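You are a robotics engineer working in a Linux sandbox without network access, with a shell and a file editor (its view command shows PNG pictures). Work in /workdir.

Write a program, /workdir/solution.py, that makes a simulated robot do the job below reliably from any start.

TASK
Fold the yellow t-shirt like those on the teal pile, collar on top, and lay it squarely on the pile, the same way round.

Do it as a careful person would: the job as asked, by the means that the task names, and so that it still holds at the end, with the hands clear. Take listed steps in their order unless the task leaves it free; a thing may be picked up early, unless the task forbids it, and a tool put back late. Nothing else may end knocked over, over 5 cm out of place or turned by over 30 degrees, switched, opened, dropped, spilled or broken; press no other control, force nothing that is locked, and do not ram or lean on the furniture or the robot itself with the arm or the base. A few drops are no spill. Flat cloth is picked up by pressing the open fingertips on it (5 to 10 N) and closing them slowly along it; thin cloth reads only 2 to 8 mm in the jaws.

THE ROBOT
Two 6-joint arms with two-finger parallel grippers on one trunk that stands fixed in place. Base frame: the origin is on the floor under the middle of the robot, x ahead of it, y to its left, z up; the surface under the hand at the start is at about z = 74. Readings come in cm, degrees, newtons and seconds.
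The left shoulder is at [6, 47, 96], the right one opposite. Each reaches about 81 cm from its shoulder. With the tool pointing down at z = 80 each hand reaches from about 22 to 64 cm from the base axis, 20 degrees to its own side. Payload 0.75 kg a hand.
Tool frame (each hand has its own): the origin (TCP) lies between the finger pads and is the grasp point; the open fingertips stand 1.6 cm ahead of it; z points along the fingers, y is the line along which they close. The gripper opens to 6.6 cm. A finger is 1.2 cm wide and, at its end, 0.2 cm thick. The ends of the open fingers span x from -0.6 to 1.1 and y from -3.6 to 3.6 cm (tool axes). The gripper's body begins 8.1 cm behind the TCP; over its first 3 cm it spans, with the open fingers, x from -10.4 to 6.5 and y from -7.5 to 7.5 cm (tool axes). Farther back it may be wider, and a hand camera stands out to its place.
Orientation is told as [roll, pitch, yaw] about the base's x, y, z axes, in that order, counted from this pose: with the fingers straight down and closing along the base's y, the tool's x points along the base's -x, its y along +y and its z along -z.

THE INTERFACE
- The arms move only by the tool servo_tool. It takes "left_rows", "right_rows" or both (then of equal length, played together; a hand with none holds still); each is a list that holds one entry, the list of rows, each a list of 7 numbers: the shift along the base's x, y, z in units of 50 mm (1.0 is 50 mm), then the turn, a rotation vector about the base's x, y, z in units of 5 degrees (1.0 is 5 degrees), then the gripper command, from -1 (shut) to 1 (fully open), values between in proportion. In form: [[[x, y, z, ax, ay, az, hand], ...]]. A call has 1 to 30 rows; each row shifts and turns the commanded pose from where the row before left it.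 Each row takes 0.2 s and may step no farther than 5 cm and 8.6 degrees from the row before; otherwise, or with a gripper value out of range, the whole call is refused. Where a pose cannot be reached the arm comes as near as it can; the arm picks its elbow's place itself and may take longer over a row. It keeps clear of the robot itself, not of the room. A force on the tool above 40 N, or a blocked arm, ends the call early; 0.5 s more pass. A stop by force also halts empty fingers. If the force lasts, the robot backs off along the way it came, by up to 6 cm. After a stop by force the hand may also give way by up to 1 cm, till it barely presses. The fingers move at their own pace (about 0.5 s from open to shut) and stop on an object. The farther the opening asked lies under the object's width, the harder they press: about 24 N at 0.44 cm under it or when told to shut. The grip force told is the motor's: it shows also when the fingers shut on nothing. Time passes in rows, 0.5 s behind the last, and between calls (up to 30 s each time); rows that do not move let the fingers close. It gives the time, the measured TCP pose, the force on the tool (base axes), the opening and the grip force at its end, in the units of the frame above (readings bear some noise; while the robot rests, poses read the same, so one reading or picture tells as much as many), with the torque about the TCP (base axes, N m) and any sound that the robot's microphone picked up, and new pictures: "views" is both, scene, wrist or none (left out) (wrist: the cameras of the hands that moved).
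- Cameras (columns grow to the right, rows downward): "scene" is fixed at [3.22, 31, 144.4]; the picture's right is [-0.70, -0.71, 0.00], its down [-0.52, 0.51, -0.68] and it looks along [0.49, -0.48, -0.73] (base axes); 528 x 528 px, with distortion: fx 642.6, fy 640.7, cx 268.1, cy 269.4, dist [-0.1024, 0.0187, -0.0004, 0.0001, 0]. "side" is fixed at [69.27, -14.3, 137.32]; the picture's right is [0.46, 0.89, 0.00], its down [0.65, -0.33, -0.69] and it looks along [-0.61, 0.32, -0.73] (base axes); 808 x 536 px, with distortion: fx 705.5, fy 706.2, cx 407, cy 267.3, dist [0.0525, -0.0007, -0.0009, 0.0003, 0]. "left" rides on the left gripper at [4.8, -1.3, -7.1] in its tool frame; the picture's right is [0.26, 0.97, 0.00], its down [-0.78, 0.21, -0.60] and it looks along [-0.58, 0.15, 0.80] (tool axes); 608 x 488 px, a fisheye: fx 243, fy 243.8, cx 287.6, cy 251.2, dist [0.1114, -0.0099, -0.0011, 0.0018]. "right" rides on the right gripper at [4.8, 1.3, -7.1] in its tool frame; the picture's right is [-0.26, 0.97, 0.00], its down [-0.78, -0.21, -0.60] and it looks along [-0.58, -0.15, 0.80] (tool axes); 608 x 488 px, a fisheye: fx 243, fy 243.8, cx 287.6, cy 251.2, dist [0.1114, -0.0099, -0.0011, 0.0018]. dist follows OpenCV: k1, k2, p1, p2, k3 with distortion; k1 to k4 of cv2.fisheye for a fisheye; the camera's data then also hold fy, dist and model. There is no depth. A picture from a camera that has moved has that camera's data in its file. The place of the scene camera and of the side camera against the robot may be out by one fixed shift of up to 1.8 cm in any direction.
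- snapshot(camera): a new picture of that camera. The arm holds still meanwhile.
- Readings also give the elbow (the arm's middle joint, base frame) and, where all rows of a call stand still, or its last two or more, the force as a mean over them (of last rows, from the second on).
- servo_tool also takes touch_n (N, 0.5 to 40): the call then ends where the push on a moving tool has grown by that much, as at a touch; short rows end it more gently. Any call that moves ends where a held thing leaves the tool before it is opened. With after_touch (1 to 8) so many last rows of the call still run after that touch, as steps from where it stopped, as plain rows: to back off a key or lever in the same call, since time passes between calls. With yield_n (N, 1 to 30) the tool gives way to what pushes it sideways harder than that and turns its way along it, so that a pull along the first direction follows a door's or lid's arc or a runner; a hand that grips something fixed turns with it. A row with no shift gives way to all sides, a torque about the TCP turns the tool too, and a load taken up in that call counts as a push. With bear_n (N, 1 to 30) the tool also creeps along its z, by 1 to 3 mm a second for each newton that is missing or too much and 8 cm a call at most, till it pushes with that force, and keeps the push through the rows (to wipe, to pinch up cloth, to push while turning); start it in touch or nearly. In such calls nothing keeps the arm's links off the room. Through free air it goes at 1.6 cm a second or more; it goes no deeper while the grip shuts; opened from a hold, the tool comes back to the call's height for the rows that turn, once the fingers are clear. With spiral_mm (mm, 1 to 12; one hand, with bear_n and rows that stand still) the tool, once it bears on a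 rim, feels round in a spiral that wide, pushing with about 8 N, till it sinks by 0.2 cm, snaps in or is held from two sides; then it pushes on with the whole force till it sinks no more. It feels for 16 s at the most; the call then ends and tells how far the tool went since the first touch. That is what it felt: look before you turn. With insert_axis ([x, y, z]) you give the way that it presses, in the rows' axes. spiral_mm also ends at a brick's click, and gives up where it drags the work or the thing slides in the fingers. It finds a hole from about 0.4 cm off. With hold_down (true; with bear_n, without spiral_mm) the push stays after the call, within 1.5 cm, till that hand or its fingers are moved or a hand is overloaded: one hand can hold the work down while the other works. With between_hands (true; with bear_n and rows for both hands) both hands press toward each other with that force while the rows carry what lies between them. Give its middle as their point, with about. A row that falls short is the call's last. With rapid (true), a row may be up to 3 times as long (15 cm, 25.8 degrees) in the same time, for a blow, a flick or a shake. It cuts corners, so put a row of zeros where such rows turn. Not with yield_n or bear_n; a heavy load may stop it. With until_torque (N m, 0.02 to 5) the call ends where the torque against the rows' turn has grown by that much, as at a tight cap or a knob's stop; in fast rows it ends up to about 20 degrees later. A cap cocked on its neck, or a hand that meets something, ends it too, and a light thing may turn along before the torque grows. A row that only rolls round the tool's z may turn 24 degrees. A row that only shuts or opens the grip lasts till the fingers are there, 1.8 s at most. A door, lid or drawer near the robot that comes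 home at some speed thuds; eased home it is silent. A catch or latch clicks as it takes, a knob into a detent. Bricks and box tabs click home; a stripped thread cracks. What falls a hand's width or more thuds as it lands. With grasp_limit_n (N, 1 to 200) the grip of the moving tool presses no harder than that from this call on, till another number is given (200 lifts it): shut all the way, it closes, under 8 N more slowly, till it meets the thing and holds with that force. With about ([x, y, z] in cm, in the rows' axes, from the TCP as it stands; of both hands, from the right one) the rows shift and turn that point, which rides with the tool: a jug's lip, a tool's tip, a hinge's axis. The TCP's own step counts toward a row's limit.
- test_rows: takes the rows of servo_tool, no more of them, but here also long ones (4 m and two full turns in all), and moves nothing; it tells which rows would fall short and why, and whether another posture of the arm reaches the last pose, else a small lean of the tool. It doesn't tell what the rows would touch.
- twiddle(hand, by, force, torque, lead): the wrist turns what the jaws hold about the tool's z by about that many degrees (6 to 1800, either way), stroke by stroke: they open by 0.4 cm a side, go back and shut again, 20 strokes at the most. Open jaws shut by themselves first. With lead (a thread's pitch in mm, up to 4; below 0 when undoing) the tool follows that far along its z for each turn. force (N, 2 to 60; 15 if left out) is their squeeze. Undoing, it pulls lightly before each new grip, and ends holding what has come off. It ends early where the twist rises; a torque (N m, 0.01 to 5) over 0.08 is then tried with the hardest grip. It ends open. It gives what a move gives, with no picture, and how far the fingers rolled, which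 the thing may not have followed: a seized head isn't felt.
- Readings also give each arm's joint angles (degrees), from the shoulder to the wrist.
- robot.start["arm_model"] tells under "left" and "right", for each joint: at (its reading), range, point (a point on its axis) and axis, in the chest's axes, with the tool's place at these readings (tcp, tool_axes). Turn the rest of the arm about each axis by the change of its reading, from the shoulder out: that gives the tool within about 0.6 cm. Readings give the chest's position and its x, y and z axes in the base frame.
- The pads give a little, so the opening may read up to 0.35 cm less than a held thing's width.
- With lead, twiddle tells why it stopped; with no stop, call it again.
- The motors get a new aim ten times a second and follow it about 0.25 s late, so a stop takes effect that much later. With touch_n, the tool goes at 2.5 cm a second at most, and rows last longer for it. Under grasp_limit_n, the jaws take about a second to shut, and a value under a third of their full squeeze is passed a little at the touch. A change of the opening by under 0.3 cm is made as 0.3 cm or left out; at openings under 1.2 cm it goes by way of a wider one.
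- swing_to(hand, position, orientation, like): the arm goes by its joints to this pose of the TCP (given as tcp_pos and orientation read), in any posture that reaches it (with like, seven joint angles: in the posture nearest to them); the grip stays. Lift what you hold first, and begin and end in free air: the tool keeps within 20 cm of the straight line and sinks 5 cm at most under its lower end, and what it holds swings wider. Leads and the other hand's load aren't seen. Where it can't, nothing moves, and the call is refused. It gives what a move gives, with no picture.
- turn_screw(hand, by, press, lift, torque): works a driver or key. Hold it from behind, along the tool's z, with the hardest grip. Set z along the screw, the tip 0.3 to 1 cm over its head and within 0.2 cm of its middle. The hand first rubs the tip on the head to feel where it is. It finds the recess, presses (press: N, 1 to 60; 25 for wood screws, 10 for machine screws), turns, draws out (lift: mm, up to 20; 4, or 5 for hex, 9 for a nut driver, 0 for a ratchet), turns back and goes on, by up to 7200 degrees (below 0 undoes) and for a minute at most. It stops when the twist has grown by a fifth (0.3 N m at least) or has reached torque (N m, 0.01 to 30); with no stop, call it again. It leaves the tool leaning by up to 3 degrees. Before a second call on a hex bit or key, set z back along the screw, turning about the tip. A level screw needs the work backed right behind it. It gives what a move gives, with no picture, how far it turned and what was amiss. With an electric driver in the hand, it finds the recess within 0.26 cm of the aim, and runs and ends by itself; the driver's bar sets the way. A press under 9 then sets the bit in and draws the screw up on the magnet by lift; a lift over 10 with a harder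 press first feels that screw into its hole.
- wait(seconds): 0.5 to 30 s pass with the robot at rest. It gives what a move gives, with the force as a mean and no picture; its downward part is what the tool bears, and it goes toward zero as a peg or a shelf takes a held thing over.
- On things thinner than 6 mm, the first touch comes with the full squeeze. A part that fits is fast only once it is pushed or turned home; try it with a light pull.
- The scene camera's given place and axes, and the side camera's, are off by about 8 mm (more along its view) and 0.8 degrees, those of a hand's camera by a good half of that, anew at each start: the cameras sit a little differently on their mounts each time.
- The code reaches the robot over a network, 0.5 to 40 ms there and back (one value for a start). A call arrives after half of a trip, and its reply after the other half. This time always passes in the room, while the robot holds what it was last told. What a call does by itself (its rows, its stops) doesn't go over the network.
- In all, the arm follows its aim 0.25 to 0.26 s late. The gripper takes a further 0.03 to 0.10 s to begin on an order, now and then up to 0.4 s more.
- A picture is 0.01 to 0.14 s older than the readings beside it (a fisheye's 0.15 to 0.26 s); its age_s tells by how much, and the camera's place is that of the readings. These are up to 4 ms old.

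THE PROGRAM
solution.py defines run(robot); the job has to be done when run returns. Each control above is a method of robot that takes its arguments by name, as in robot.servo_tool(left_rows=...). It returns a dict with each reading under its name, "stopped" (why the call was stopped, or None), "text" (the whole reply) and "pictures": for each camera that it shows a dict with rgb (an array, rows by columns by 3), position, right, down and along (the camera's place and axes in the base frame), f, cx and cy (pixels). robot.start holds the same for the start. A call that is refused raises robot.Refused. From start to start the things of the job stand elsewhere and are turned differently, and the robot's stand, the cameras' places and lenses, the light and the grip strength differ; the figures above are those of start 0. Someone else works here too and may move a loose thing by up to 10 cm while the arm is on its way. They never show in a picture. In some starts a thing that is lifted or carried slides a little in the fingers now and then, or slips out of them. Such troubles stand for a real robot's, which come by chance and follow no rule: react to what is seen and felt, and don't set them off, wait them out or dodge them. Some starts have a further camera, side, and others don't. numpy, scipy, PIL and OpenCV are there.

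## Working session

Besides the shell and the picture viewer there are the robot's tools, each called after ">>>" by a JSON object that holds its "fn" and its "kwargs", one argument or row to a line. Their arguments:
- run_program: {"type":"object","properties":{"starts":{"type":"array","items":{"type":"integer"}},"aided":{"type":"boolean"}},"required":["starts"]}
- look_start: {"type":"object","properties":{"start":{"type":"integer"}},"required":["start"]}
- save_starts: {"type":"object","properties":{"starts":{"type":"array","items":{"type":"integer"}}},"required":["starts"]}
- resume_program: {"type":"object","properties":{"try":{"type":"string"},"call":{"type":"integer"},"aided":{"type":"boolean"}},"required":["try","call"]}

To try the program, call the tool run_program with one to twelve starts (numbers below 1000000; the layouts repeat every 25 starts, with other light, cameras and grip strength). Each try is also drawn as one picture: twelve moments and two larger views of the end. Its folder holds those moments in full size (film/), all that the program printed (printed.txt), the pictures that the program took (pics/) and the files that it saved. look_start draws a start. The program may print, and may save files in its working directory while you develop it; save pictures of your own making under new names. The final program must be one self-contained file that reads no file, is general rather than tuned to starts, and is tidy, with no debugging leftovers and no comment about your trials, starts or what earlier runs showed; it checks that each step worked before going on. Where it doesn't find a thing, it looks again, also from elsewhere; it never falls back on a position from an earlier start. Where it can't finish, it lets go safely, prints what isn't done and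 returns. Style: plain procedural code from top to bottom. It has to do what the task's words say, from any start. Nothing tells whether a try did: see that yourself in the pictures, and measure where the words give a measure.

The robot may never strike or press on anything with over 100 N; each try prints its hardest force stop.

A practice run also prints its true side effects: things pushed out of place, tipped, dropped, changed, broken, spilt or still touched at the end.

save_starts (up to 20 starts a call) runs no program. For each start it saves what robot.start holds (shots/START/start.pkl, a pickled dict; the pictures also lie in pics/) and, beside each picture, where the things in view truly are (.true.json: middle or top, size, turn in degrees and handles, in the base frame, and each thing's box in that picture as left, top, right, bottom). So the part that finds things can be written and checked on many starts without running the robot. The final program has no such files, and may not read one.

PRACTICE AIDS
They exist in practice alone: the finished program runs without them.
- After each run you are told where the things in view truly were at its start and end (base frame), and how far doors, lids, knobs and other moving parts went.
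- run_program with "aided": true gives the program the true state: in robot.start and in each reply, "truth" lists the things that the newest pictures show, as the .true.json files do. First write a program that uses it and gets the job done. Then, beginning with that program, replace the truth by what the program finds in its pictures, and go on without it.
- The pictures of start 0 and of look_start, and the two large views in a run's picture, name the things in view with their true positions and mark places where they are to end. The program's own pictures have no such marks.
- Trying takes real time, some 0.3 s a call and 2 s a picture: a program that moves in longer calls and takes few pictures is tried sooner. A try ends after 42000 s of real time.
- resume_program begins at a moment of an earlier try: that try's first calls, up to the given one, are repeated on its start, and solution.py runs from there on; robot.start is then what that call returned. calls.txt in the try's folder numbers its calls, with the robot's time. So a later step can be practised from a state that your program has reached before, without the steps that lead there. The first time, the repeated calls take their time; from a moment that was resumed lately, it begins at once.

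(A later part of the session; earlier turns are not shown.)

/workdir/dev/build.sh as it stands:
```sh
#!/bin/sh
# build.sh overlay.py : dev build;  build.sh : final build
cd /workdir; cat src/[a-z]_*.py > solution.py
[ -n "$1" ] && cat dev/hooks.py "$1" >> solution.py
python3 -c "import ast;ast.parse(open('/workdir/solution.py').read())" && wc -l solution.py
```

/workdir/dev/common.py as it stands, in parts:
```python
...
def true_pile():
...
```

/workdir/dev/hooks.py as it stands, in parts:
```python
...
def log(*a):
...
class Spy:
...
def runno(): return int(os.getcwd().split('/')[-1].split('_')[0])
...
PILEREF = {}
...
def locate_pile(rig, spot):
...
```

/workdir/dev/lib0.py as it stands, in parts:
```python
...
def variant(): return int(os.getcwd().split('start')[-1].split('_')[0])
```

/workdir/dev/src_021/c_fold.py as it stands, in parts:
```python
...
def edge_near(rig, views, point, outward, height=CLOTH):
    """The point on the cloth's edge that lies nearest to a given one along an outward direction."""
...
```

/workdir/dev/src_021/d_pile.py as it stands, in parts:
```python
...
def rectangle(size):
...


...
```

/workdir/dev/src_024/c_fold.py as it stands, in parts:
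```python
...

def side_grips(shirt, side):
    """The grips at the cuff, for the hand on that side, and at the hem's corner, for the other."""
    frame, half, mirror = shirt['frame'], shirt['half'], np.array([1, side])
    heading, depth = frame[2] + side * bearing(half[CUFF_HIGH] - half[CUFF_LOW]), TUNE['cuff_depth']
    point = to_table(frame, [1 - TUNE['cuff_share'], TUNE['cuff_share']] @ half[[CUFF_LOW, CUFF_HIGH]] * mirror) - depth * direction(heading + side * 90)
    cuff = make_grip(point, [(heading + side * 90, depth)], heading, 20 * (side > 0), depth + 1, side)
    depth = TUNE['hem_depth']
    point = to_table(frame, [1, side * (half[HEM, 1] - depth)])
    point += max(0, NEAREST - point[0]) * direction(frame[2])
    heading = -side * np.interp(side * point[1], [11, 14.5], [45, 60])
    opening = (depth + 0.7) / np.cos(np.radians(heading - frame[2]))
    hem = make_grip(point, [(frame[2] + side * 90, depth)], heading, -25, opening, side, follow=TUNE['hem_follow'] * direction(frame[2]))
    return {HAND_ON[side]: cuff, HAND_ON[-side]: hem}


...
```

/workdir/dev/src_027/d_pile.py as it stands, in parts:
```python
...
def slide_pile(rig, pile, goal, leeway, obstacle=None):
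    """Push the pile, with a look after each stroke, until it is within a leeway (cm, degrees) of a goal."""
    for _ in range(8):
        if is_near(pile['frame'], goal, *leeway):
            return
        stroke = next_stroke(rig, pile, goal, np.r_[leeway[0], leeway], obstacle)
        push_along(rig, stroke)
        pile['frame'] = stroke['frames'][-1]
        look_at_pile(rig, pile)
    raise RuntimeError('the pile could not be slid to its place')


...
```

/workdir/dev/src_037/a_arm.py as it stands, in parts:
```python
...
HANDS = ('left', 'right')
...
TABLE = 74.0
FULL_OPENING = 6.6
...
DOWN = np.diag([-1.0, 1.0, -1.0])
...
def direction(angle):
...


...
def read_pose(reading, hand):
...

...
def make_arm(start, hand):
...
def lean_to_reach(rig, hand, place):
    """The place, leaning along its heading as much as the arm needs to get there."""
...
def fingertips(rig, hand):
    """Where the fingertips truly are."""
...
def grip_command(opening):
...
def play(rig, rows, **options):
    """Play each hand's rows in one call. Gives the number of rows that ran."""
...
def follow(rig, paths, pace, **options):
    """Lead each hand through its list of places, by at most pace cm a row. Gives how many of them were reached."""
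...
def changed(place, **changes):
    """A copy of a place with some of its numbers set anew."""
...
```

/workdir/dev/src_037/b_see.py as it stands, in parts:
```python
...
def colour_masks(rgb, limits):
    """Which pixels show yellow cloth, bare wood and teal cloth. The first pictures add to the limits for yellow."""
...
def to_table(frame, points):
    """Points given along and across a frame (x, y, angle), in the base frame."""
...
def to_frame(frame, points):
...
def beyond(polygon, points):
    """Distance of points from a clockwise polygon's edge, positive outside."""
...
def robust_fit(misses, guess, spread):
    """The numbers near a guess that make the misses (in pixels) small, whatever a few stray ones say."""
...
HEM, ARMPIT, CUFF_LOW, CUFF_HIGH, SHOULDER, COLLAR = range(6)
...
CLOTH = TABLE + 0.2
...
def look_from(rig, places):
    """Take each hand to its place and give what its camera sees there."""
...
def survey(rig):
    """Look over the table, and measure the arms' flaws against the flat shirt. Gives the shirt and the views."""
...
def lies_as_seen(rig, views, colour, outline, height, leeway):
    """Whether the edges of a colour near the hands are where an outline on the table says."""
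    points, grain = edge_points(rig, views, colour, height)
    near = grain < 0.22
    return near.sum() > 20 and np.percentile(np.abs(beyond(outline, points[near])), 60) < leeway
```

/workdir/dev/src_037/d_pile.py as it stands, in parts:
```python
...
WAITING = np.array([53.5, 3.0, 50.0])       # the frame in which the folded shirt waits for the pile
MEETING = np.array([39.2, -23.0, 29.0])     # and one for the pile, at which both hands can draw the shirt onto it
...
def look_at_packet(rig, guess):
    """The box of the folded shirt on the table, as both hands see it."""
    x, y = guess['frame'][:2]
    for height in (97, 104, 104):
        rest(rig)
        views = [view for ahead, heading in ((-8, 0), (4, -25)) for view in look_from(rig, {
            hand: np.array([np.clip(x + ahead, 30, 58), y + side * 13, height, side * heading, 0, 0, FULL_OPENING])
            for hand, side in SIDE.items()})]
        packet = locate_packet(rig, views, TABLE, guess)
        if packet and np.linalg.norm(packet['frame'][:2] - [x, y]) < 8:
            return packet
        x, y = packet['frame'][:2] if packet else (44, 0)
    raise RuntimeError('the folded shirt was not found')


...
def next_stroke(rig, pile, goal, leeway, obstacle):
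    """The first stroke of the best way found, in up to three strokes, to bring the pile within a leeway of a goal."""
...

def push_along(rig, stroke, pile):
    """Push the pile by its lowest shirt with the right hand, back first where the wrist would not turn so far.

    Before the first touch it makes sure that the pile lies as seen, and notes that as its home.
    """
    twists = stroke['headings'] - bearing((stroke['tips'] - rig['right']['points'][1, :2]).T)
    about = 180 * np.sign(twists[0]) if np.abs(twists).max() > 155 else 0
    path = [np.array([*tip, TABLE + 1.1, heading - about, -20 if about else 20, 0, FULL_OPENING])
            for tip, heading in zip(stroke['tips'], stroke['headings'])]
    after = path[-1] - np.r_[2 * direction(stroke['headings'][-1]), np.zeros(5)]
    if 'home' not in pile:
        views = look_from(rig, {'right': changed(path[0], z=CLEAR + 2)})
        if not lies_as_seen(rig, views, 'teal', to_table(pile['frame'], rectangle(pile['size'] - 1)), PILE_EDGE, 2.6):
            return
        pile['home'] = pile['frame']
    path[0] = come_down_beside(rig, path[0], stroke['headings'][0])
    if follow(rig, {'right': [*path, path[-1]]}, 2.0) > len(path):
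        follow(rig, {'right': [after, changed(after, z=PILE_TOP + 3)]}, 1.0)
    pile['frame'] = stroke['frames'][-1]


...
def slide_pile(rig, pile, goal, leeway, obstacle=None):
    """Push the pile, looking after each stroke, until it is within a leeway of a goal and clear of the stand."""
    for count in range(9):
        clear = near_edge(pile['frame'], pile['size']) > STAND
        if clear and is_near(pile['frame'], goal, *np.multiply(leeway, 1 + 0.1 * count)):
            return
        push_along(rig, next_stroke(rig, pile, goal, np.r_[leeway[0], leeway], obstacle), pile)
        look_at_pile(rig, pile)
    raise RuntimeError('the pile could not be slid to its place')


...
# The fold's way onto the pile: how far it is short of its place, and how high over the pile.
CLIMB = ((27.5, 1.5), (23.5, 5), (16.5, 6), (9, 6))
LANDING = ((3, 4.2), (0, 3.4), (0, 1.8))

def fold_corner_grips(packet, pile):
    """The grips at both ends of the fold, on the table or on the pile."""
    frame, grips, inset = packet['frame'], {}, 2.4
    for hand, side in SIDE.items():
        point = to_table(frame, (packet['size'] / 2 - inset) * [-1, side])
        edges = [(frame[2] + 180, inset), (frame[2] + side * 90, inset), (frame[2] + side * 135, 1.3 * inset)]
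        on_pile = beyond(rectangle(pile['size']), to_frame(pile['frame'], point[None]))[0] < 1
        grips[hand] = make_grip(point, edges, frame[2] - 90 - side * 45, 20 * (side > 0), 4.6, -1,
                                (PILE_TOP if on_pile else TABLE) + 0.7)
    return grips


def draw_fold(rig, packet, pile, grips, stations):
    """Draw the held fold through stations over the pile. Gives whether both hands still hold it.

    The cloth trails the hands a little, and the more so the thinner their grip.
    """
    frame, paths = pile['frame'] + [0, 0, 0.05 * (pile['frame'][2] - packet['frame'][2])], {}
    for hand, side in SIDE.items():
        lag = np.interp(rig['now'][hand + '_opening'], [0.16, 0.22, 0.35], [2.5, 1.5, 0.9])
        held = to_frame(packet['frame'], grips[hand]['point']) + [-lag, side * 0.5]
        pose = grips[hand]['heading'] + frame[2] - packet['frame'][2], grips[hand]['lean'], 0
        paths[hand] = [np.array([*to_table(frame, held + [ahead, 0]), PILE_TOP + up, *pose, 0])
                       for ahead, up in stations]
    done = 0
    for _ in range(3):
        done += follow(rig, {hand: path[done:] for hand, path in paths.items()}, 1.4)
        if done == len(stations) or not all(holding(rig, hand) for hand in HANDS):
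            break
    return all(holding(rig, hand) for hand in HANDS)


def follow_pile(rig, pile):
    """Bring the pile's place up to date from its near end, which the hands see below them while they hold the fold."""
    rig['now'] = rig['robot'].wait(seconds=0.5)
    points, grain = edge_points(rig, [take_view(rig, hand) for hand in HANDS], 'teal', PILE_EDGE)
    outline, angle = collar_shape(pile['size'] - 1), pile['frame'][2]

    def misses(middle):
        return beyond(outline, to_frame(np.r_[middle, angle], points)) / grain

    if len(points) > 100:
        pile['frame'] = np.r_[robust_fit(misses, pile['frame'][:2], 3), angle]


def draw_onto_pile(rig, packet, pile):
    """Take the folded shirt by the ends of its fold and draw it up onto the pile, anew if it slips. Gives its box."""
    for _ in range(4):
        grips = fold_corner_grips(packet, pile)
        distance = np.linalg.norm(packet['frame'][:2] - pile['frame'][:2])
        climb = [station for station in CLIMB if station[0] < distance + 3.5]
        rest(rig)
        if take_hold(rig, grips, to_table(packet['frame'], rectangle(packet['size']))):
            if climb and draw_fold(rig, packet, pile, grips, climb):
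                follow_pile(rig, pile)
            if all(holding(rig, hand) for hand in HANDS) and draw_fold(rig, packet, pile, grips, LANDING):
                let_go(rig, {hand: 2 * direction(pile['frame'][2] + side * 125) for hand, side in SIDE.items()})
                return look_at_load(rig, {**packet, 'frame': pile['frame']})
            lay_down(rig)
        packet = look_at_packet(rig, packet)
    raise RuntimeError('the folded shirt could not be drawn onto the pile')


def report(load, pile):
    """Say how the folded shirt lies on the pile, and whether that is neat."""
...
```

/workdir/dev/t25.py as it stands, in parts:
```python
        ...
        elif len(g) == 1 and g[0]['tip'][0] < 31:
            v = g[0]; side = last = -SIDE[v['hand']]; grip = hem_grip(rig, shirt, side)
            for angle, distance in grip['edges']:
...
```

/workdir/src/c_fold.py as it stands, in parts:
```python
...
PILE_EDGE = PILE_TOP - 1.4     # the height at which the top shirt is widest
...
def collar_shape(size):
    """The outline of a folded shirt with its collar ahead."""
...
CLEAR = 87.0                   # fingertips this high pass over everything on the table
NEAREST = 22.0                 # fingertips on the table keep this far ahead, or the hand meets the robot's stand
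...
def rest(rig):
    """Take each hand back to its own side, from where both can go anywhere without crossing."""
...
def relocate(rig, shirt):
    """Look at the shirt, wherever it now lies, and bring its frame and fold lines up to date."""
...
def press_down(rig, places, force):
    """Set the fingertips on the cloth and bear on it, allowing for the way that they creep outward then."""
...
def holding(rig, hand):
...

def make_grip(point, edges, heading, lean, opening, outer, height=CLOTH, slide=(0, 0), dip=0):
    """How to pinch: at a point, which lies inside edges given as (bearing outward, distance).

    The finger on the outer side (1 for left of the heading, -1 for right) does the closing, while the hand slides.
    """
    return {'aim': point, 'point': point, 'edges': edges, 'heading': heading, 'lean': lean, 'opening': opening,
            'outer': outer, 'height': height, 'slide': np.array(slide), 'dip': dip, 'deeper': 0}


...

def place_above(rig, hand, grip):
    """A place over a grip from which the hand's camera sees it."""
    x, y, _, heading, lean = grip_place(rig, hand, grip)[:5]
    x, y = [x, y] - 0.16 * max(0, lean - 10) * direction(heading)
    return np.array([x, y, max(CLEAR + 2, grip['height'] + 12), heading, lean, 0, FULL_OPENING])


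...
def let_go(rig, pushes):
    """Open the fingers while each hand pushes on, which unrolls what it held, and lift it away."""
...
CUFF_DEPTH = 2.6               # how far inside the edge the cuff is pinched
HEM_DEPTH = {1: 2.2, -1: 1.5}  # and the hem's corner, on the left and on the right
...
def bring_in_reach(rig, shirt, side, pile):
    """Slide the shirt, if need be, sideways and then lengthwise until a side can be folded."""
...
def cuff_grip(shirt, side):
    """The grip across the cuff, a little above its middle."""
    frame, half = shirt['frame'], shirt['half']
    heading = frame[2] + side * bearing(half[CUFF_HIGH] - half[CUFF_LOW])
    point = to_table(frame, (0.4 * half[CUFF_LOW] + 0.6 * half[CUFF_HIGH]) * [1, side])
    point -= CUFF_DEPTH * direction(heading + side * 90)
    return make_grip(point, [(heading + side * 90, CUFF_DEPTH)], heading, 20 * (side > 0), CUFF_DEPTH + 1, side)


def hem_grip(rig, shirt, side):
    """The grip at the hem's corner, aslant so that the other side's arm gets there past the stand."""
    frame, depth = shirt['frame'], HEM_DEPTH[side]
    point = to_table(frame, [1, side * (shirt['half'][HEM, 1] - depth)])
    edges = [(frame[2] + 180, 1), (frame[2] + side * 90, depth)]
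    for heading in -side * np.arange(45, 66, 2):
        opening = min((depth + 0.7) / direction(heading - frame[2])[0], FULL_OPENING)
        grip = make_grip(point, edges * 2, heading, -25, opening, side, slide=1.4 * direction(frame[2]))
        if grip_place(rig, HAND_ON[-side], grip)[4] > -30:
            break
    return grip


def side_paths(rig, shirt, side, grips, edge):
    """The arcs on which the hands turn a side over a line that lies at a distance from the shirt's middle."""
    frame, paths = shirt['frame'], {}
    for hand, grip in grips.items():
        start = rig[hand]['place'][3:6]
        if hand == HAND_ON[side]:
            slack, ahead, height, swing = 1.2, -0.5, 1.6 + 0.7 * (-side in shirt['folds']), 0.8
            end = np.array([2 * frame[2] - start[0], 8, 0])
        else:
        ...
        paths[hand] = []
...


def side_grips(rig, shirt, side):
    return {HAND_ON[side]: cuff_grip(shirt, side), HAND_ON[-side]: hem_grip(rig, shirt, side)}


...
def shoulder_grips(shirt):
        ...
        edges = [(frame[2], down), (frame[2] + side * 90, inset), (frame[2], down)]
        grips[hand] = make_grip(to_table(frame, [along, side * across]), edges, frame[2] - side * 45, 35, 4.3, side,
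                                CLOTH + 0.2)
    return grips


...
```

View /tmp/m.png

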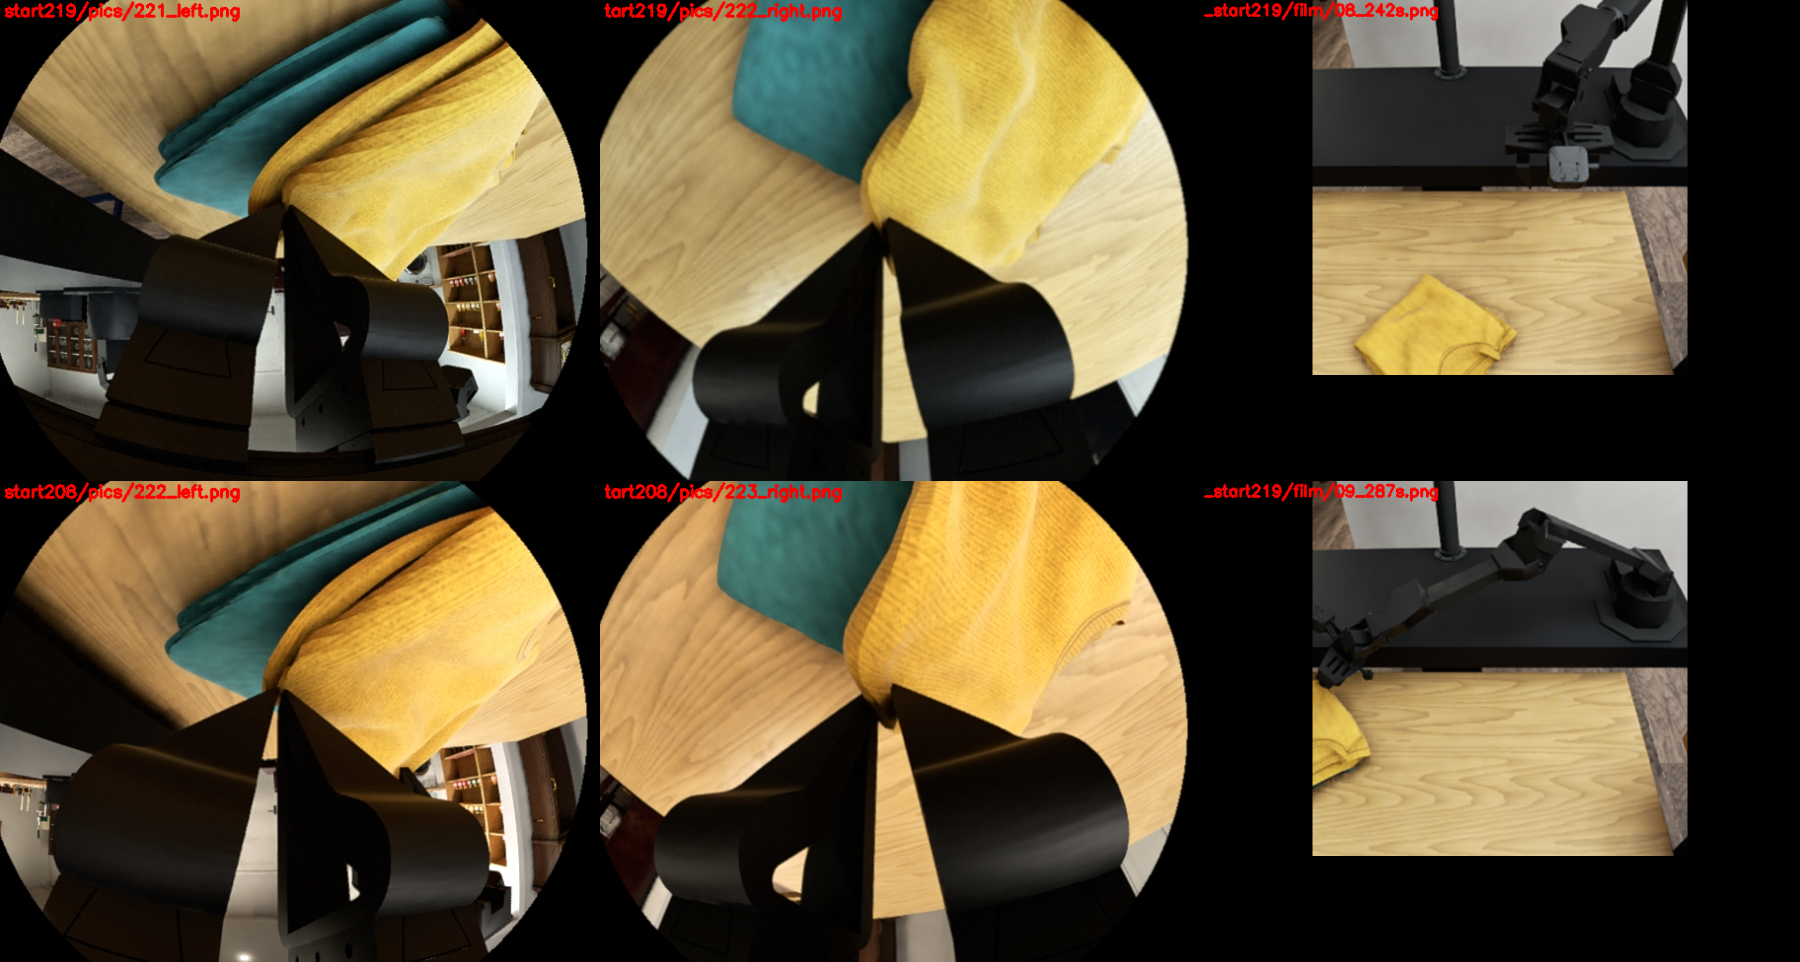

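```bash
cd /workdir && sed -n 183,210p runs/037_start219/calls.txt | tr '\n' ';'; python3 - <<'E'
def rep(a,b):
    global s
    assert s.count(a)==1,(s.count(a),a); s=s.replace(a,b)
p='src/d_pile.py'; s=open(p).read()
rep("""CLIMB = ((27.5, 1.5), (23.5, 5), (16.5, 6), (9, 6))
LANDING = ((3, 4.2), (0, 3.4), (0, 1.8))""","""CLIMB = [(27.5, 1.5), (23.5, 5), (16.5, 6), (9, 6.5)]
HOVER = [(1.8, 6.5)]
LANDING = [(0.4, 4), (0, 1.8)]""")
rep("""    \"\"\"Bring the pile's place up to date from its near end, which the hands see below them while they hold the fold.\"\"\"""",
"""    \"\"\"Bring the pile's place up to date from its near end, seen below the held fold. Gives how far it has slid.\"\"\"""")
rep("""    outline, angle = collar_shape(pile['size'] - 1), pile['frame'][2]

    def misses(middle):
        return beyond(outline, to_frame(np.r_[middle, angle], points)) / grain

    if len(points) > 100:
        pile['frame'] = np.r_[robust_fit(misses, pile['frame'][:2], 3), angle]

""","""    outline, before = collar_shape(pile['size'] - 1), pile['frame']

    def misses(middle):
        return beyond(outline, to_frame(np.r_[middle, before[2]], points)) / grain

    if len(points) > 100:
        pile['frame'] = np.r_[robust_fit(misses, before[:2], 3), before[2]]
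    return np.linalg.norm(pile['frame'] - before)


def land_fold(rig, packet, pile, grips):
    \"\"\"Draw the held fold over the pile, following that if it slides along, and lower it. Gives whether it held.\"\"\"
    distance = np.linalg.norm(packet['frame'][:2] - pile['frame'][:2])
    climb = [station for station in CLIMB if station[0] < distance + 3.5]
    for stations in [climb or HOVER] + [HOVER] * 3:
        if not draw_fold(rig, packet, pile, grips, stations):
            return False
        if follow_pile(rig, pile) < 1 and stations is HOVER:
            break
    return draw_fold(rig, packet, pile, grips, LANDING)

""")
rep("""        distance = np.linalg.norm(packet['frame'][:2] - pile['frame'][:2])
        climb = [station for station in CLIMB if station[0] < distance + 3.5]
        rest(rig)
""","""        rest(rig)
""")
rep("""            if climb and draw_fold(rig, packet, pile, grips, climb):
                follow_pile(rig, pile)
            if all(holding(rig, hand) for hand in HANDS) and draw_fold(rig, packet, pile, grips, LANDING):
""","""            if land_fold(rig, packet, pile, grips):
""")
rep('''def push_along(rig, stroke, pile):
    """Push the pile by its lowest shirt with the right hand, back first where the wrist would not turn so far.

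    Before the first touch it makes sure that the pile lies as seen, and notes that as its home.
    """
''','''def pushing_path(rig, stroke):
    """The right hand's places on a stroke; it goes back first where the wrist would not turn so far."""
''')
rep("""    path = [np.array([*tip, TABLE + 1.1, heading - about, -20 if about else 20, 0, FULL_OPENING])
            for tip, heading in zip(stroke['tips'], stroke['headings'])]
""","""    return [np.array([*tip, TABLE + 1.1, heading - about, -20 if about else 20, 0, FULL_OPENING])
            for tip, heading in zip(stroke['tips'], stroke['headings'])]


def pile_lies_as_seen(rig, pile, stroke):
    views = look_from(rig, {'right': changed(pushing_path(rig, stroke)[0], z=CLEAR + 2)})
    return lies_as_seen(rig, views, 'teal', to_table(pile['frame'], rectangle(pile['size'] - 1)), PILE_EDGE, 2.6)


def push_along(rig, stroke, pile):
    \"\"\"Push the pile along a stroke by its lowest shirt.\"\"\"
    path = pushing_path(rig, stroke)
""")
rep("""    if 'home' not in pile:
        views = look_from(rig, {'right': changed(path[0], z=CLEAR + 2)})
        if not lies_as_seen(rig, views, 'teal', to_table(pile['frame'], rectangle(pile['size'] - 1)), PILE_EDGE, 2.6):
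            return
        pile['home'] = pile['frame']
""","")
rep("""        push_along(rig, next_stroke(rig, pile, goal, np.r_[leeway[0], leeway], obstacle), pile)
""","""        stroke = next_stroke(rig, pile, goal, np.r_[leeway[0], leeway], obstacle)
        if 'home' in pile or count > 1 or pile_lies_as_seen(rig, pile, stroke):
            pile.setdefault('home', pile['frame'])
            push_along(rig, stroke, pile)
""")
open(p,'w').write(s)
p='src/b_see.py'; s=open(p).read()
rep("""    near = grain < 0.22
    return near.sum() > 20 and np.percentile""","""    near = np.argsort(grain)[:max(60, np.sum(grain < 0.22))]
    return len(near) > 20 and np.percentile""")
open(p,'w').write(s)
E
cat >> dev/hooks.py <<'E'
def from_clean(robot, run, s):
    d = f'/workdir/runs/{run}_start{s}'; start = pickle.load(open(f'/workdir/shots/{s}/start.pkl', 'rb')); out, fl = pickle.load(open(d + '/calib.pkl', 'rb'))
    rig = {'robot': Spy(robot), **{h: make_arm(start, h) for h in HANDS}}; rig['now'] = rig['robot'].wait(seconds=0.5)
    for h in HANDS:
        rig[h]['flaws'] = fl[h]; a = Rotation.from_matrix(read_pose(rig['now'], h)[1] @ DOWN).as_euler('ZYX', degrees=True)
        rig[h]['place'] = np.r_[fingertips(rig, h), a * [1, -1, 1], FULL_OPENING]
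        for f in sorted(glob.glob(d + f'/pics/*_{h}.png'))[1:6]: colour_masks(cv2.imread(f)[..., ::-1], rig[h]['yellow limits'])
    return rig, out
E
cat > dev/e25.py <<'E'
def run(robot):
    rig, out = from_clean(robot, '037', 219)
    packet = look_at_packet(rig, {'frame': WAITING, 'size': np.array([21, 20.])})
    pile = locate_pile(rig, MEETING[:2]); pile['home'] = 1; PILEREF['p'] = pile
    if runno() % 2 == 0:
        CLIMB[-1] = (9, 6); HOVER[:] = [(3, 4.2), (0, 3.4)]; LANDING[:] = [(0, 1.8)]
    load = draw_onto_pile(rig, packet, pile); pile['load'] = [0, 0, load['frame'][2] - pile['frame'][2]]; report(load, pile)
E
dev/build.sh dev/e25.py
```

```text
183 274.8 s servo_tool;184 276.7 s servo_tool;185 277.7 s servo_tool;186 283.4 s servo_tool;187 284.5 s wait;188 284.5 s snapshot;189 284.6 s snapshot;190 287.4 s servo_tool;191 289.2 s servo_tool;192 293.5 s servo_tool;193 295.3 s servo_tool;194 295.3 s snapshot;195 298.1 s servo_tool;196 298.1 s snapshot;197 300.5 s servo_tool;198 300.6 s snapshot;199 305.4 s servo_tool;200 308.1 s servo_tool;201 310.5 s servo_tool;202 312.8 s servo_tool;203 313.8 s servo_tool;204 314.5 s servo_tool;205 317.3 s servo_tool;206 317.3 s snapshot;207 320.1 s servo_tool;208 320.1 s snapshot;209 322.5 s servo_tool;210 322.6 s snapshot;1406 solution.py
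```

```bash
cd /workdir && sed -n 170,183p runs/037_start219/calls.txt | tr '\n' ';'
```

```text
170 253.9 s servo_tool;171 258.0 s servo_tool;172 258.1 s snapshot;173 260.8 s servo_tool;174 260.9 s snapshot;175 263.3 s servo_tool;176 263.3 s snapshot;177 267.6 s servo_tool;178 270.8 s servo_tool;179 270.8 s snapshot;180 270.9 s snapshot;181 272.3 s servo_tool;182 273.2 s servo_tool;183 274.8 s servo_tool;
```

>>> {"fn": "resume_program", "kwargs": {
  "try": "037_start219",
  "call": 176,
  "aided": true
}}

```text
start 219: the program crashed; ended at 305 s after 31 calls; force stops 0; side effects: tee pile was pushed out of place; child tee is still touched; picture: runs/042_start219/film.png
truly, at the start (base frame, cm): yellow t-shirt middle [43.1, 13.5, 74.2], its own corners (two of the hem, then the upper outer ends) [[21.9, -5.6, 74.2], [18.3, 27.5, 74.2], [51.7, 39.8, 74.3], [57.3, -10.4, 74.3]], the middle of its top edge [63.3, 15.7, 74.2], 100% lying open; folded teal t-shirt middle [35.7, -31.8, 77.1], turned -55.0 degrees; folded teal t-shirt middle [36.9, -32.2, 75.0], turned -58.0 degrees; stand mixer middle [80.0, 68.0, 105.2], turned 90.0 degrees
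truly, at the end (base frame, cm): yellow t-shirt middle [45.3, -20.1, 79.7], its own corners (two of the hem, then the upper outer ends) [[51.0, -10.9, 74.8], [55.6, -18.6, 74.9], [43.3, -16.5, 79.2], [50.5, -22.4, 79.9]], the middle of its top edge [52.3, -15.9, 74.9], 24% lying open; folded teal t-shirt middle [38.7, -23.5, 77.1], turned -57.0 degrees; folded teal t-shirt middle [39.4, -23.5, 75.0], turned -59.0 degrees
Traceback (most recent call last):
  File "solution.py", line 1406, in run
    load = draw_onto_pile(rig, packet, pile); pile['load'] = [0, 0, load['frame'][2] - pile['frame'][2]]; report(load, pile)
  File "solution.py", line 1213, in draw_onto_pile
    if land_fold(rig, packet, pile, grips):
       ~~~~~~~~~^^^^^^^^^^^^^^^^^^^^^^^^^^
  File "solution.py", line 1202, in land_fold
    if follow_pile(rig, pile) < 1 and stations is HOVER:
       ^^^^^^^^^^^^^^^^^^^^^^^^^^
TypeError: '<' not supported between instances of 'NoneType' and 'int'
```

>>> {"fn": "resume_program", "kwargs": {
  "try": "037_start219",
  "call": 176,
  "aided": true
}}

```text
start 219: the program crashed; ended at 305 s after 31 calls; force stops 0; side effects: tee pile was pushed out of place; child tee is still touched; picture: runs/043_start219/film.png
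truly, at the start (base frame, cm): yellow t-shirt middle [43.1, 13.5, 74.2], its own corners (two of the hem, then the upper outer ends) [[21.9, -5.6, 74.2], [18.3, 27.5, 74.2], [51.7, 39.8, 74.3], [57.3, -10.4, 74.3]], the middle of its top edge [63.3, 15.7, 74.2], 100% lying open; folded teal t-shirt middle [35.7, -31.8, 77.1], turned -55.0 degrees; folded teal t-shirt middle [36.9, -32.2, 75.0], turned -58.0 degrees; stand mixer middle [80.0, 68.0, 105.2], turned 90.0 degrees
truly, at the end (base frame, cm): yellow t-shirt middle [45.3, -19.8, 79.8], its own corners (two of the hem, then the upper outer ends) [[51.1, -10.6, 74.9], [55.6, -18.6, 74.8], [43.3, -16.1, 79.3], [50.6, -22.0, 79.8]], the middle of its top edge [52.2, -15.4, 74.9], 25% lying open; folded teal t-shirt middle [38.8, -23.5, 77.1], turned -58.0 degrees; folded teal t-shirt middle [39.4, -23.5, 75.0], turned -59.0 degrees
Traceback (most recent call last):
  File "solution.py", line 1406, in run
    load = draw_onto_pile(rig, packet, pile); pile['load'] = [0, 0, load['frame'][2] - pile['frame'][2]]; report(load, pile)
  File "solution.py", line 1213, in draw_onto_pile
    if land_fold(rig, packet, pile, grips):
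       ~~~~~~~~~^^^^^^^^^^^^^^^^^^^^^^^^^^
  File "solution.py", line 1202, in land_fold
    if follow_pile(rig, pile) < 1 and stations is HOVER:
       ^^^^^^^^^^^^^^^^^^^^^^^^^^
TypeError: '<' not supported between instances of 'NoneType' and 'int'
```

```bash
cd /workdir && for d in runs/04*_start219; do echo == $d; grep -E "HELD|FOLLOW|^  teal|PACKET end|TEXT" $d/log.txt | cut -c1-170; done
```

```text
== runs/042_start219
  teal [([39.1, -23.2], 31.0), ([39.4, -23.5], 31.0)]
  teal [([39.1, -23.2], 31.0), ([39.4, -23.5], 31.0)]
HELD {'left': (0.24, [43.1, 1.0]), 'right': (0.42, [53.9, -7.1])}
FOLLOW [-0.82 -0.07]
  teal [([38.7, -23.5], 33.0), ([39.4, -23.5], 31.0)]
== runs/043_start219
  teal [([39.1, -23.2], 31.0), ([39.4, -23.5], 31.0)]
  teal [([39.1, -23.2], 31.0), ([39.4, -23.5], 31.0)]
HELD {'left': (0.24, [43.2, 0.9]), 'right': (0.34, [53.8, -7.1])}
FOLLOW [-0.79  0.04]
  teal [([38.8, -23.5], 32.0), ([39.4, -23.5], 31.0)]
```

```bash
cd /workdir && sed -i "s/old = pile\['frame'\].copy(); _follow_pile(rig, pile);\(.*\)$/old = pile['frame'].copy(); r = _follow_pile(rig, pile);\1; return r/" dev/hooks.py && grep -n "_follow_pile(rig" dev/hooks.py && dev/build.sh dev/e25.py
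```

```text
122:    old = pile['frame'].copy(); r = _follow_pile(rig, pile); PILE.update(frame=pile['frame']); log('FOLLOW', to_frame(old, pile['frame'][:2])); watch(rig, 'high'); return r
1406 solution.py
```

>>> {"fn": "resume_program", "kwargs": {
  "try": "037_start219",
  "call": 176,
  "aided": true
}}

```text
start 219: the program ran to its end; ended at 326 s after 52 calls; force stops 0; side effects: tee pile was pushed out of place; picture: runs/044_start219/film.png
truly, at the start (base frame, cm): yellow t-shirt middle [43.1, 13.5, 74.2], its own corners (two of the hem, then the upper outer ends) [[21.9, -5.6, 74.2], [18.3, 27.5, 74.2], [51.7, 39.8, 74.3], [57.3, -10.4, 74.3]], the middle of its top edge [63.3, 15.7, 74.2], 100% lying open; folded teal t-shirt middle [35.7, -31.8, 77.1], turned -55.0 degrees; folded teal t-shirt middle [36.9, -32.2, 75.0], turned -58.0 degrees; stand mixer middle [80.0, 68.0, 105.2], turned 90.0 degrees
truly, at the end (base frame, cm): yellow t-shirt middle [34.4, -27.1, 79.2], its own corners (two of the hem, then the upper outer ends) [[40.2, -16.6, 79.5], [46.1, -24.1, 79.2], [32.0, -23.6, 78.9], [39.7, -29.0, 79.5]], the middle of its top edge [42.6, -21.4, 78.7], 29% lying open; folded teal t-shirt middle [35.7, -25.9, 77.1], turned -49.0 degrees; folded teal t-shirt middle [37.7, -24.6, 75.0], turned -54.0 degrees
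The shirt is folded to 21.2 x 19.6 cm and lies on the pile, turned by 4 degrees, its edges within 1.8 cm of the pile's.
```

>>> {"fn": "resume_program", "kwargs": {
  "try": "037_start219",
  "call": 176,
  "aided": true
}}

```text
start 219: the program ran to its end; ended at 323 s after 47 calls; force stops 0; side effects: tee pile was pushed out of place; picture: runs/045_start219/film.png
truly, at the start (base frame, cm): yellow t-shirt middle [43.1, 13.5, 74.2], its own corners (two of the hem, then the upper outer ends) [[21.9, -5.6, 74.2], [18.3, 27.5, 74.2], [51.7, 39.8, 74.3], [57.3, -10.4, 74.3]], the middle of its top edge [63.3, 15.7, 74.2], 100% lying open; folded teal t-shirt middle [35.7, -31.8, 77.1], turned -55.0 degrees; folded teal t-shirt middle [36.9, -32.2, 75.0], turned -58.0 degrees; stand mixer middle [80.0, 68.0, 105.2], turned 90.0 degrees
truly, at the end (base frame, cm): yellow t-shirt middle [37.6, -24.2, 79.2], its own corners (two of the hem, then the upper outer ends) [[44.1, -14.0, 79.5], [49.6, -21.8, 79.2], [35.5, -20.5, 78.9], [42.9, -26.4, 79.6]], the middle of its top edge [46.0, -18.9, 78.7], 30% lying open; folded teal t-shirt middle [39.0, -23.3, 77.1], turned -58.0 degrees; folded teal t-shirt middle [39.4, -23.5, 75.0], turned -59.0 degrees
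The shirt is folded to 21.4 x 19.9 cm and lies on the pile, turned by 2 degrees, its edges within 1.4 cm of the pile's.
```

```bash
cd /workdir && for d in runs/04[45]_start219; do echo == $d; grep -E "^PILE|HELD|FOLLOW|^  teal|PACKET end|TEXT" $d/log.txt | cut -c1-170; done; for s in 112 115 118 120 122 133 134 135 141 144 429; do grep -A2 "^PILE" runs/036_start$s/log.txt | grep -E "^PILE|^  teal" | tail -2 | cut -c1-75 | tr '\n' ' '; echo; done
```

```text
== runs/044_start219
  teal [([39.1, -23.2], 31.0), ([39.4, -23.5], 31.0)]
PILE {'frame': array([ 39.7 , -23.11,  32.5 ]), 'size': array([22.96, 18.94]), 'miss': np.float64(0.4949909900233643)} true [ 35.7 -31.8  35. ]
  teal [([39.1, -23.2], 31.0), ([39.4, -23.5], 31.0)]
HELD {'left': (0.26, [43.2, 1.0]), 'right': (0.3, [53.9, -7.2])}
FOLLOW [-1.01 -0.03]
  teal [([38.6, -23.6], 33.0), ([39.4, -23.5], 31.0)]
FOLLOW [-3.33 -1.42]
  teal [([35.7, -25.9], 41.0), ([37.7, -24.6], 36.0)]
FOLLOW [0. 0.]
  teal [([35.7, -25.9], 41.0), ([37.7, -24.6], 36.0)]
  teal [([35.7, -25.9], 41.0), ([37.7, -24.6], 36.0)]
PACKET end1 {'frame': array([ 35.55, -26.61,  36.63]), 'size': array([21.21, 19.65]), 'miss': np.float64(0.6358793719408167)} rel [-1.05  0.72] 4.1
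  teal [([35.7, -25.9], 41.0), ([37.7, -24.6], 36.0)]
== runs/045_start219
  teal [([39.1, -23.2], 31.0), ([39.4, -23.5], 31.0)]
PILE {'frame': array([ 39.68, -23.16,  32.66]), 'size': array([22.99, 18.94]), 'miss': np.float64(0.4848178941856293)} true [ 35.7 -31.8  35. ]
  teal [([39.1, -23.2], 31.0), ([39.4, -23.5], 31.0)]
HELD {'left': (0.3, [43.2, 1.1]), 'right': (0.3, [53.9, -7.2])}
FOLLOW [-0.53  0.14]
  teal [([39.0, -23.3], 32.0), ([39.4, -23.5], 31.0)]
FOLLOW [0.39 0.16]
  teal [([39.0, -23.3], 32.0), ([39.4, -23.5], 31.0)]
  teal [([39.0, -23.3], 32.0), ([39.4, -23.5], 31.0)]
PACKET end1 {'frame': array([ 38.74, -23.64,  34.25]), 'size': array([21.36, 19.88]), 'miss': np.float64(0.6574487517272436)} rel [-0.91 -0.2 ] 1.6
  teal [([39.0, -23.3], 32.0), ([39.4, -23.5], 31.0)]
PILE {'frame': array([ 39.87, -22.8 ,  34.03]), 'size': array([23.01, 18.85   teal [([39.6, -22.6], 33.0), ([40.5, -22.6], 31.0)] 
PILE {'frame': array([ 39.23, -23.03,  31.89]), 'size': array([23.2 , 18.97   teal [([38.6, -22.4], 33.0), ([39.6, -22.6], 31.0)] 
PILE {'frame': array([ 40.  , -22.99,  32.67]), 'size': array([23.22, 19.     teal [([39.5, -22.6], 31.0), ([40.5, -22.5], 30.0)] 
PILE {'frame': array([ 38.51, -23.38,  32.6 ]), 'size': array([23.03, 18.8    teal [([38.5, -23.3], 32.0), ([39.5, -23.5], 29.0)] 
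PILE {'frame': array([ 38.77, -22.36,  27.51]), 'size': array([23.13, 18.88   teal [([38.3, -21.6], 28.0), ([39.3, -22.0], 25.0)] 
PILE {'frame': array([ 38.86, -23.46,  31.27]), 'size': array([22.82, 18.71   teal [([38.5, -23.2], 30.0), ([39.5, -23.5], 27.0)] 
PILE {'frame': array([ 38.05, -23.25,  32.6 ]), 'size': array([22.82, 18.75   teal [([38.4, -22.2], 33.0), ([39.0, -22.8], 31.0)] 
PILE {'frame': array([ 40.11, -22.31,  30.26]), 'size': array([23.07, 18.69   teal [([40.1, -22.0], 29.0), ([41.3, -22.0], 29.0)] 
PILE {'frame': array([ 39.96, -22.46,  33.21]), 'size': array([23.09, 18.91   teal [([39.4, -22.6], 32.0), ([40.5, -23.0], 30.0)] 
PILE {'frame': array([ 38.47, -23.17,  32.54]), 'size': array([23.06, 18.95   teal [([38.1, -23.3], 31.0), ([38.4, -23.6], 30.0)] 
PILE {'frame': array([ 38.83, -22.37,  27.33]), 'size': array([23.06, 18.92   teal [([38.3, -23.0], 26.0), ([39.3, -23.1], 25.0)] 
```

```bash
cd /workdir; cat > dev/truth.py <<'E'
import sys, numpy as np
# rows: start, middle, hem1, hem2, neck, top teal, angle, lower teal, length
for l in sys.stdin:
    v = [float(x) for x in l.replace(',', ' ').split()]; s = int(v[0]); P = np.array(v[1:9]).reshape(4, 2); c = np.array(v[9:11]); a = np.radians(v[11] + 90)
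    R = np.array([[np.cos(a), np.sin(a)], [-np.sin(a), np.cos(a)]]); Q = (P - c) @ R.T
    print(s, 'mid', Q[0].round(1), 'hem', Q[1:3, 0].round(1), 'neck', Q[3].round(1), 'fold', round(Q[1:3, 0].mean() + .3 - v[12], 1))
E
python3 dev/truth.py <<'E'
206 48.8 -36.0 60.8 -34.8 60.1 -41.6 58.3 -37.4 50.9 -36.6 -104 21.7
210 30.0 -39.9 42.3 -35.9 41.4 -43.6 38.8 -40.2 32.6 -40.1 -88 22.6
215 34.7 -45.9 44.8 -47.4 44.0 -53.5 44.4 -48.7 35.0 -46.3 -109 21.6
204 33.3 -30.7 43.8 -26.1 44.3 -33.3 43.4 -30.7 34.8 -31.2 -91 21.3
221 33.7 -41.7 44.1 -34.1 45.4 -41.5 43.1 -39.9 35.2 -41.7 -77 22.3
217 43.0 -42.7 55.3 -42.8 51.6 -50.8 52.1 -47.0 44.3 -43.6 -117 21.5
224 35.0 -32.4 45.2 -36.0 42.4 -40.5 43.0 -37.3 36.7 -33.7 -119 22.1
208 40.7 -32.8 52.0 -30.3 51.6 -37.7 50.4 -33.5 42.1 -33.3 -98 21.7
201 47.7 -31.4 58.6 -22.1 60.0 -32.8 56.2 -31.7 49.8 -31.5 -87 22.5
45 37.6 -24.2 44.1 -14.0 49.6 -21.8 46.0 -18.9 39.0 -23.3 -58 21.4
E
python3 -c "
import json
for t in json.load(open('/workdir/shots/206/pics/000_right.true.json'))['things']:
    if 'teal' in t['name']: print(t)"
```

```text
206 mid [-2.2  0.1] hem [ 9.2 10.1] neck [7.4 1. ] fold -11.7
210 mid [-2.6  0.3] hem [9.8 8.7] neck [ 6.2 -0.3] fold -13.0
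215 mid [-0.4  0.3] hem [ 9.6 10.9] neck [9.7 0.8] fold -11.1
204 mid [-1.5  0.5] hem [8.9 9.5] neck [8.6 0.7] fold -11.8
221 mid [-1.5  0.3] hem [10.4 10. ] neck [ 8.1 -0. ] fold -11.8
217 mid [-1.6  0.2] hem [9.4 9.8] neck [8.5 0.5] fold -11.6
224 mid [-2.1  0.3] hem [8.5 8.3] neck [ 7.3 -0.1] fold -13.4
208 mid [-1.5  0.3] hem [ 9.4 10. ] neck [8.2 1. ] fold -11.7
201 mid [-2.1  0.2] hem [ 9.3 10.1] neck [ 6.4 -0.5] fold -12.5
45 mid [-1.7 -0. ] hem [9.3 9.8] neck [8.3 0. ] fold -11.6
{'name': 'folded teal t-shirt', 'centre': [50.3, -36.5, 77.1], 'size': [18.9, 22.9, 2.1], 'yaw': -104.0, 'tilt': 0, 'foot_top_z': [76.1, 78.2], 'box': [129, 185, 243, 284]}
{'name': 'folded teal t-shirt', 'centre': [51.0, -37.7, 75.0], 'size': [18.9, 22.9, 2.1], 'yaw': -107.0, 'tilt': 0, 'foot_top_z': [73.8, 76.2], 'box': [135, 180, 238, 257]}
```

```bash
cd /workdir && python3 - <<'E'
def rep(a,b):
    global s
    assert s.count(a)==1,(s.count(a),a); s=s.replace(a,b)
p='src/c_fold.py'; s=open(p).read()
i=s.index('def make_grip'); j=s.index('def place_above')
s=s[:i]+'''def make_grip(point, edges, ways, lean, outer, height=CLOTH, slide=(0, 0), dip=0):
    """How to pinch at a point inside edges (bearing outward, distance), in one of some ways (heading, opening).

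    The finger on the outer side (1 for left of the heading, -1 for right) does the closing, while the hand slides.
    """
    return {'aim': point, 'point': point, 'edges': edges, 'ways': ways, 'lean': lean, 'outer': outer,
            'height': height, 'slide': np.array(slide), 'dip': dip, 'deeper': 0}


def grip_place(rig, hand, grip):
    """The place at which the open fingers come down, in the first of a grip's ways that is in easy reach."""
    for heading, opening in grip['ways']:
        opening = min(opening + grip['deeper'], FULL_OPENING)
        middle = grip['point'] + grip['outer'] * opening / 2 * direction(heading + 90)
        place = lean_to_reach(rig, hand, [*middle, grip['height'], heading, grip['lean'], -grip['outer'] * grip['dip'], opening])
        if abs(place[4] - grip['lean']) < 5:
            break
    return place


'''+s[j:]
rep("heading, 20 * (side > 0), CUFF_DEPTH + 1, side)","[(heading, CUFF_DEPTH + 1)], 20 * (side > 0), side)")
i=s.index('    for heading in -side * np.arange(45, 66, 2):'); j=s.index('def side_paths')
s=s[:i]+'''    ways = [(heading, (depth + 0.7) / direction(heading - frame[2])[0]) for heading in -side * np.arange(45, 66, 2)]
    return make_grip(point, edges * 2, ways, -25, side, slide=1.4 * direction(frame[2]))


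'''+s[j:]
s=s.replace('hem_grip(rig, shirt, side)','hem_grip(shirt, side)').replace('side_grips(rig, shirt, side)','side_grips(shirt, side)')
rep("""        grips[hand] = make_grip(to_table(frame, [along, side * across]), edges, frame[2] - side * 45, 35, 4.3, side,
                                CLOTH + 0.2)""","""        point = to_table(frame, [along, side * across])
        grips[hand] = make_grip(point, edges, [(frame[2] - side * 45, 4.3)], 35, side, CLOTH + 0.2)""")
open(p,'w').write(s)
p='src/d_pile.py'; s=open(p).read()
rep("frame[2] - 90 - side * 45, 20 * (side > 0), 4.6, -1,","[(frame[2] - 90 - side * 45, 4.6)], 20 * (side > 0), -1,")
rep("pose = grips[hand]['heading'] + frame[2] - packet['frame'][2], grips[hand]['lean'], 0","pose = frame[2] - 90 - side * 45, grips[hand]['lean'], 0")
open(p,'w').write(s)
E
sed -i 's/hem_grip(rig, shirt, side)/hem_grip(shirt, side)/' dev/t25.py
cat > dev/e26.py <<'E'
KINDS = [dict(k='A', rep=1), dict(k='B'), dict(k='C', along=1.8), dict(k='D', force=10), dict(k='E', dip=2.5)]
def run(robot):
    robot = Spy(robot); rig = {'robot': robot, 'now': robot.start, **{hand: make_arm(robot.start, hand) for hand in HANDS}}
    shirt, views = survey(rig); pile = {'frame': true_pile(), 'size': np.array([22.9, 18.9])}
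    globals()['HEM_REACH'] = 5.5; HEM_DEPTH[1] = 1.7; hand = 'right'
    relocate(rig, shirt); bring_in_reach(rig, shirt, 1, pile); rest(rig); out = []
    grip = hem_grip(shirt, 1); frame = shirt['frame']
    for i in range(10):
        c = KINDS[(i * (1 + variant() // 25 % 3) + variant()) % 5]; rep = c.get('rep', 3); grip['dip'] = c.get('dip', 0); F = c.get('force', 7)
        grip['edges'] = [(frame[2] + 180, c.get('along', 1)), (frame[2] + 90, 1.7)] * 2
        view = look_from(rig, {hand: place_above(rig, hand, grip)})[0]
        for angle, distance in grip['edges']:
            grip['point'] = edge_near(rig, [view], grip['point'] + distance * direction(angle), direction(angle), CLOTH + .1) - distance * direction(angle)
        grip['point'][0] = max(grip['point'][0], NEAREST)
        place = grip_place(rig, hand, grip); point = grip['point'] + grip['slide']
        press_down(rig, {hand: place}, F)
        O = np.repeat(np.linspace(place[6], 0, 7), rep)[rep - rep // 2:][:6 * rep]
        rows = np.array([[*(point - place[:2]) / 30 / rep, 0, 0, 0, 0, grip_command(o)] for o in O] + [[0] * 6 + [-1]])
        done = play(rig, {hand: rows}, bear_n=F, insert_axis=[0, 0, -1])
        if done < len(rows): play(rig, {hand: rows[done:]}, bear_n=F, insert_axis=[0, 0, -1])
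        rig[hand]['place'] = P = np.r_[fingertips(rig, hand), place[3:6], 0]
        follow(rig, {hand: [changed(P, x=max(point[0], NEAREST + 0.5), z=place[2] + 3.3)]}, 1.8)
        out.append(f"{c['k']}{rig['now']['right_opening']:.2f}"); log('TRIAL', c['k'], rig['now']['right_opening'], place, P[:2] - point)
        if holding(rig, hand):
            x, y = to_table(frame, [c.get('along', 1) + 0.3, shirt['half'][HEM, 1] - 1.5])
            follow(rig, {hand: [changed(P, x=x, y=y, z=CLOTH + 1.3)]}, 1.5); let_go(rig, {hand: direction(frame[2] + 90)})
    print(' '.join(out))
E
dev/build.sh dev/e26.py
```

```text
1426 solution.py
```

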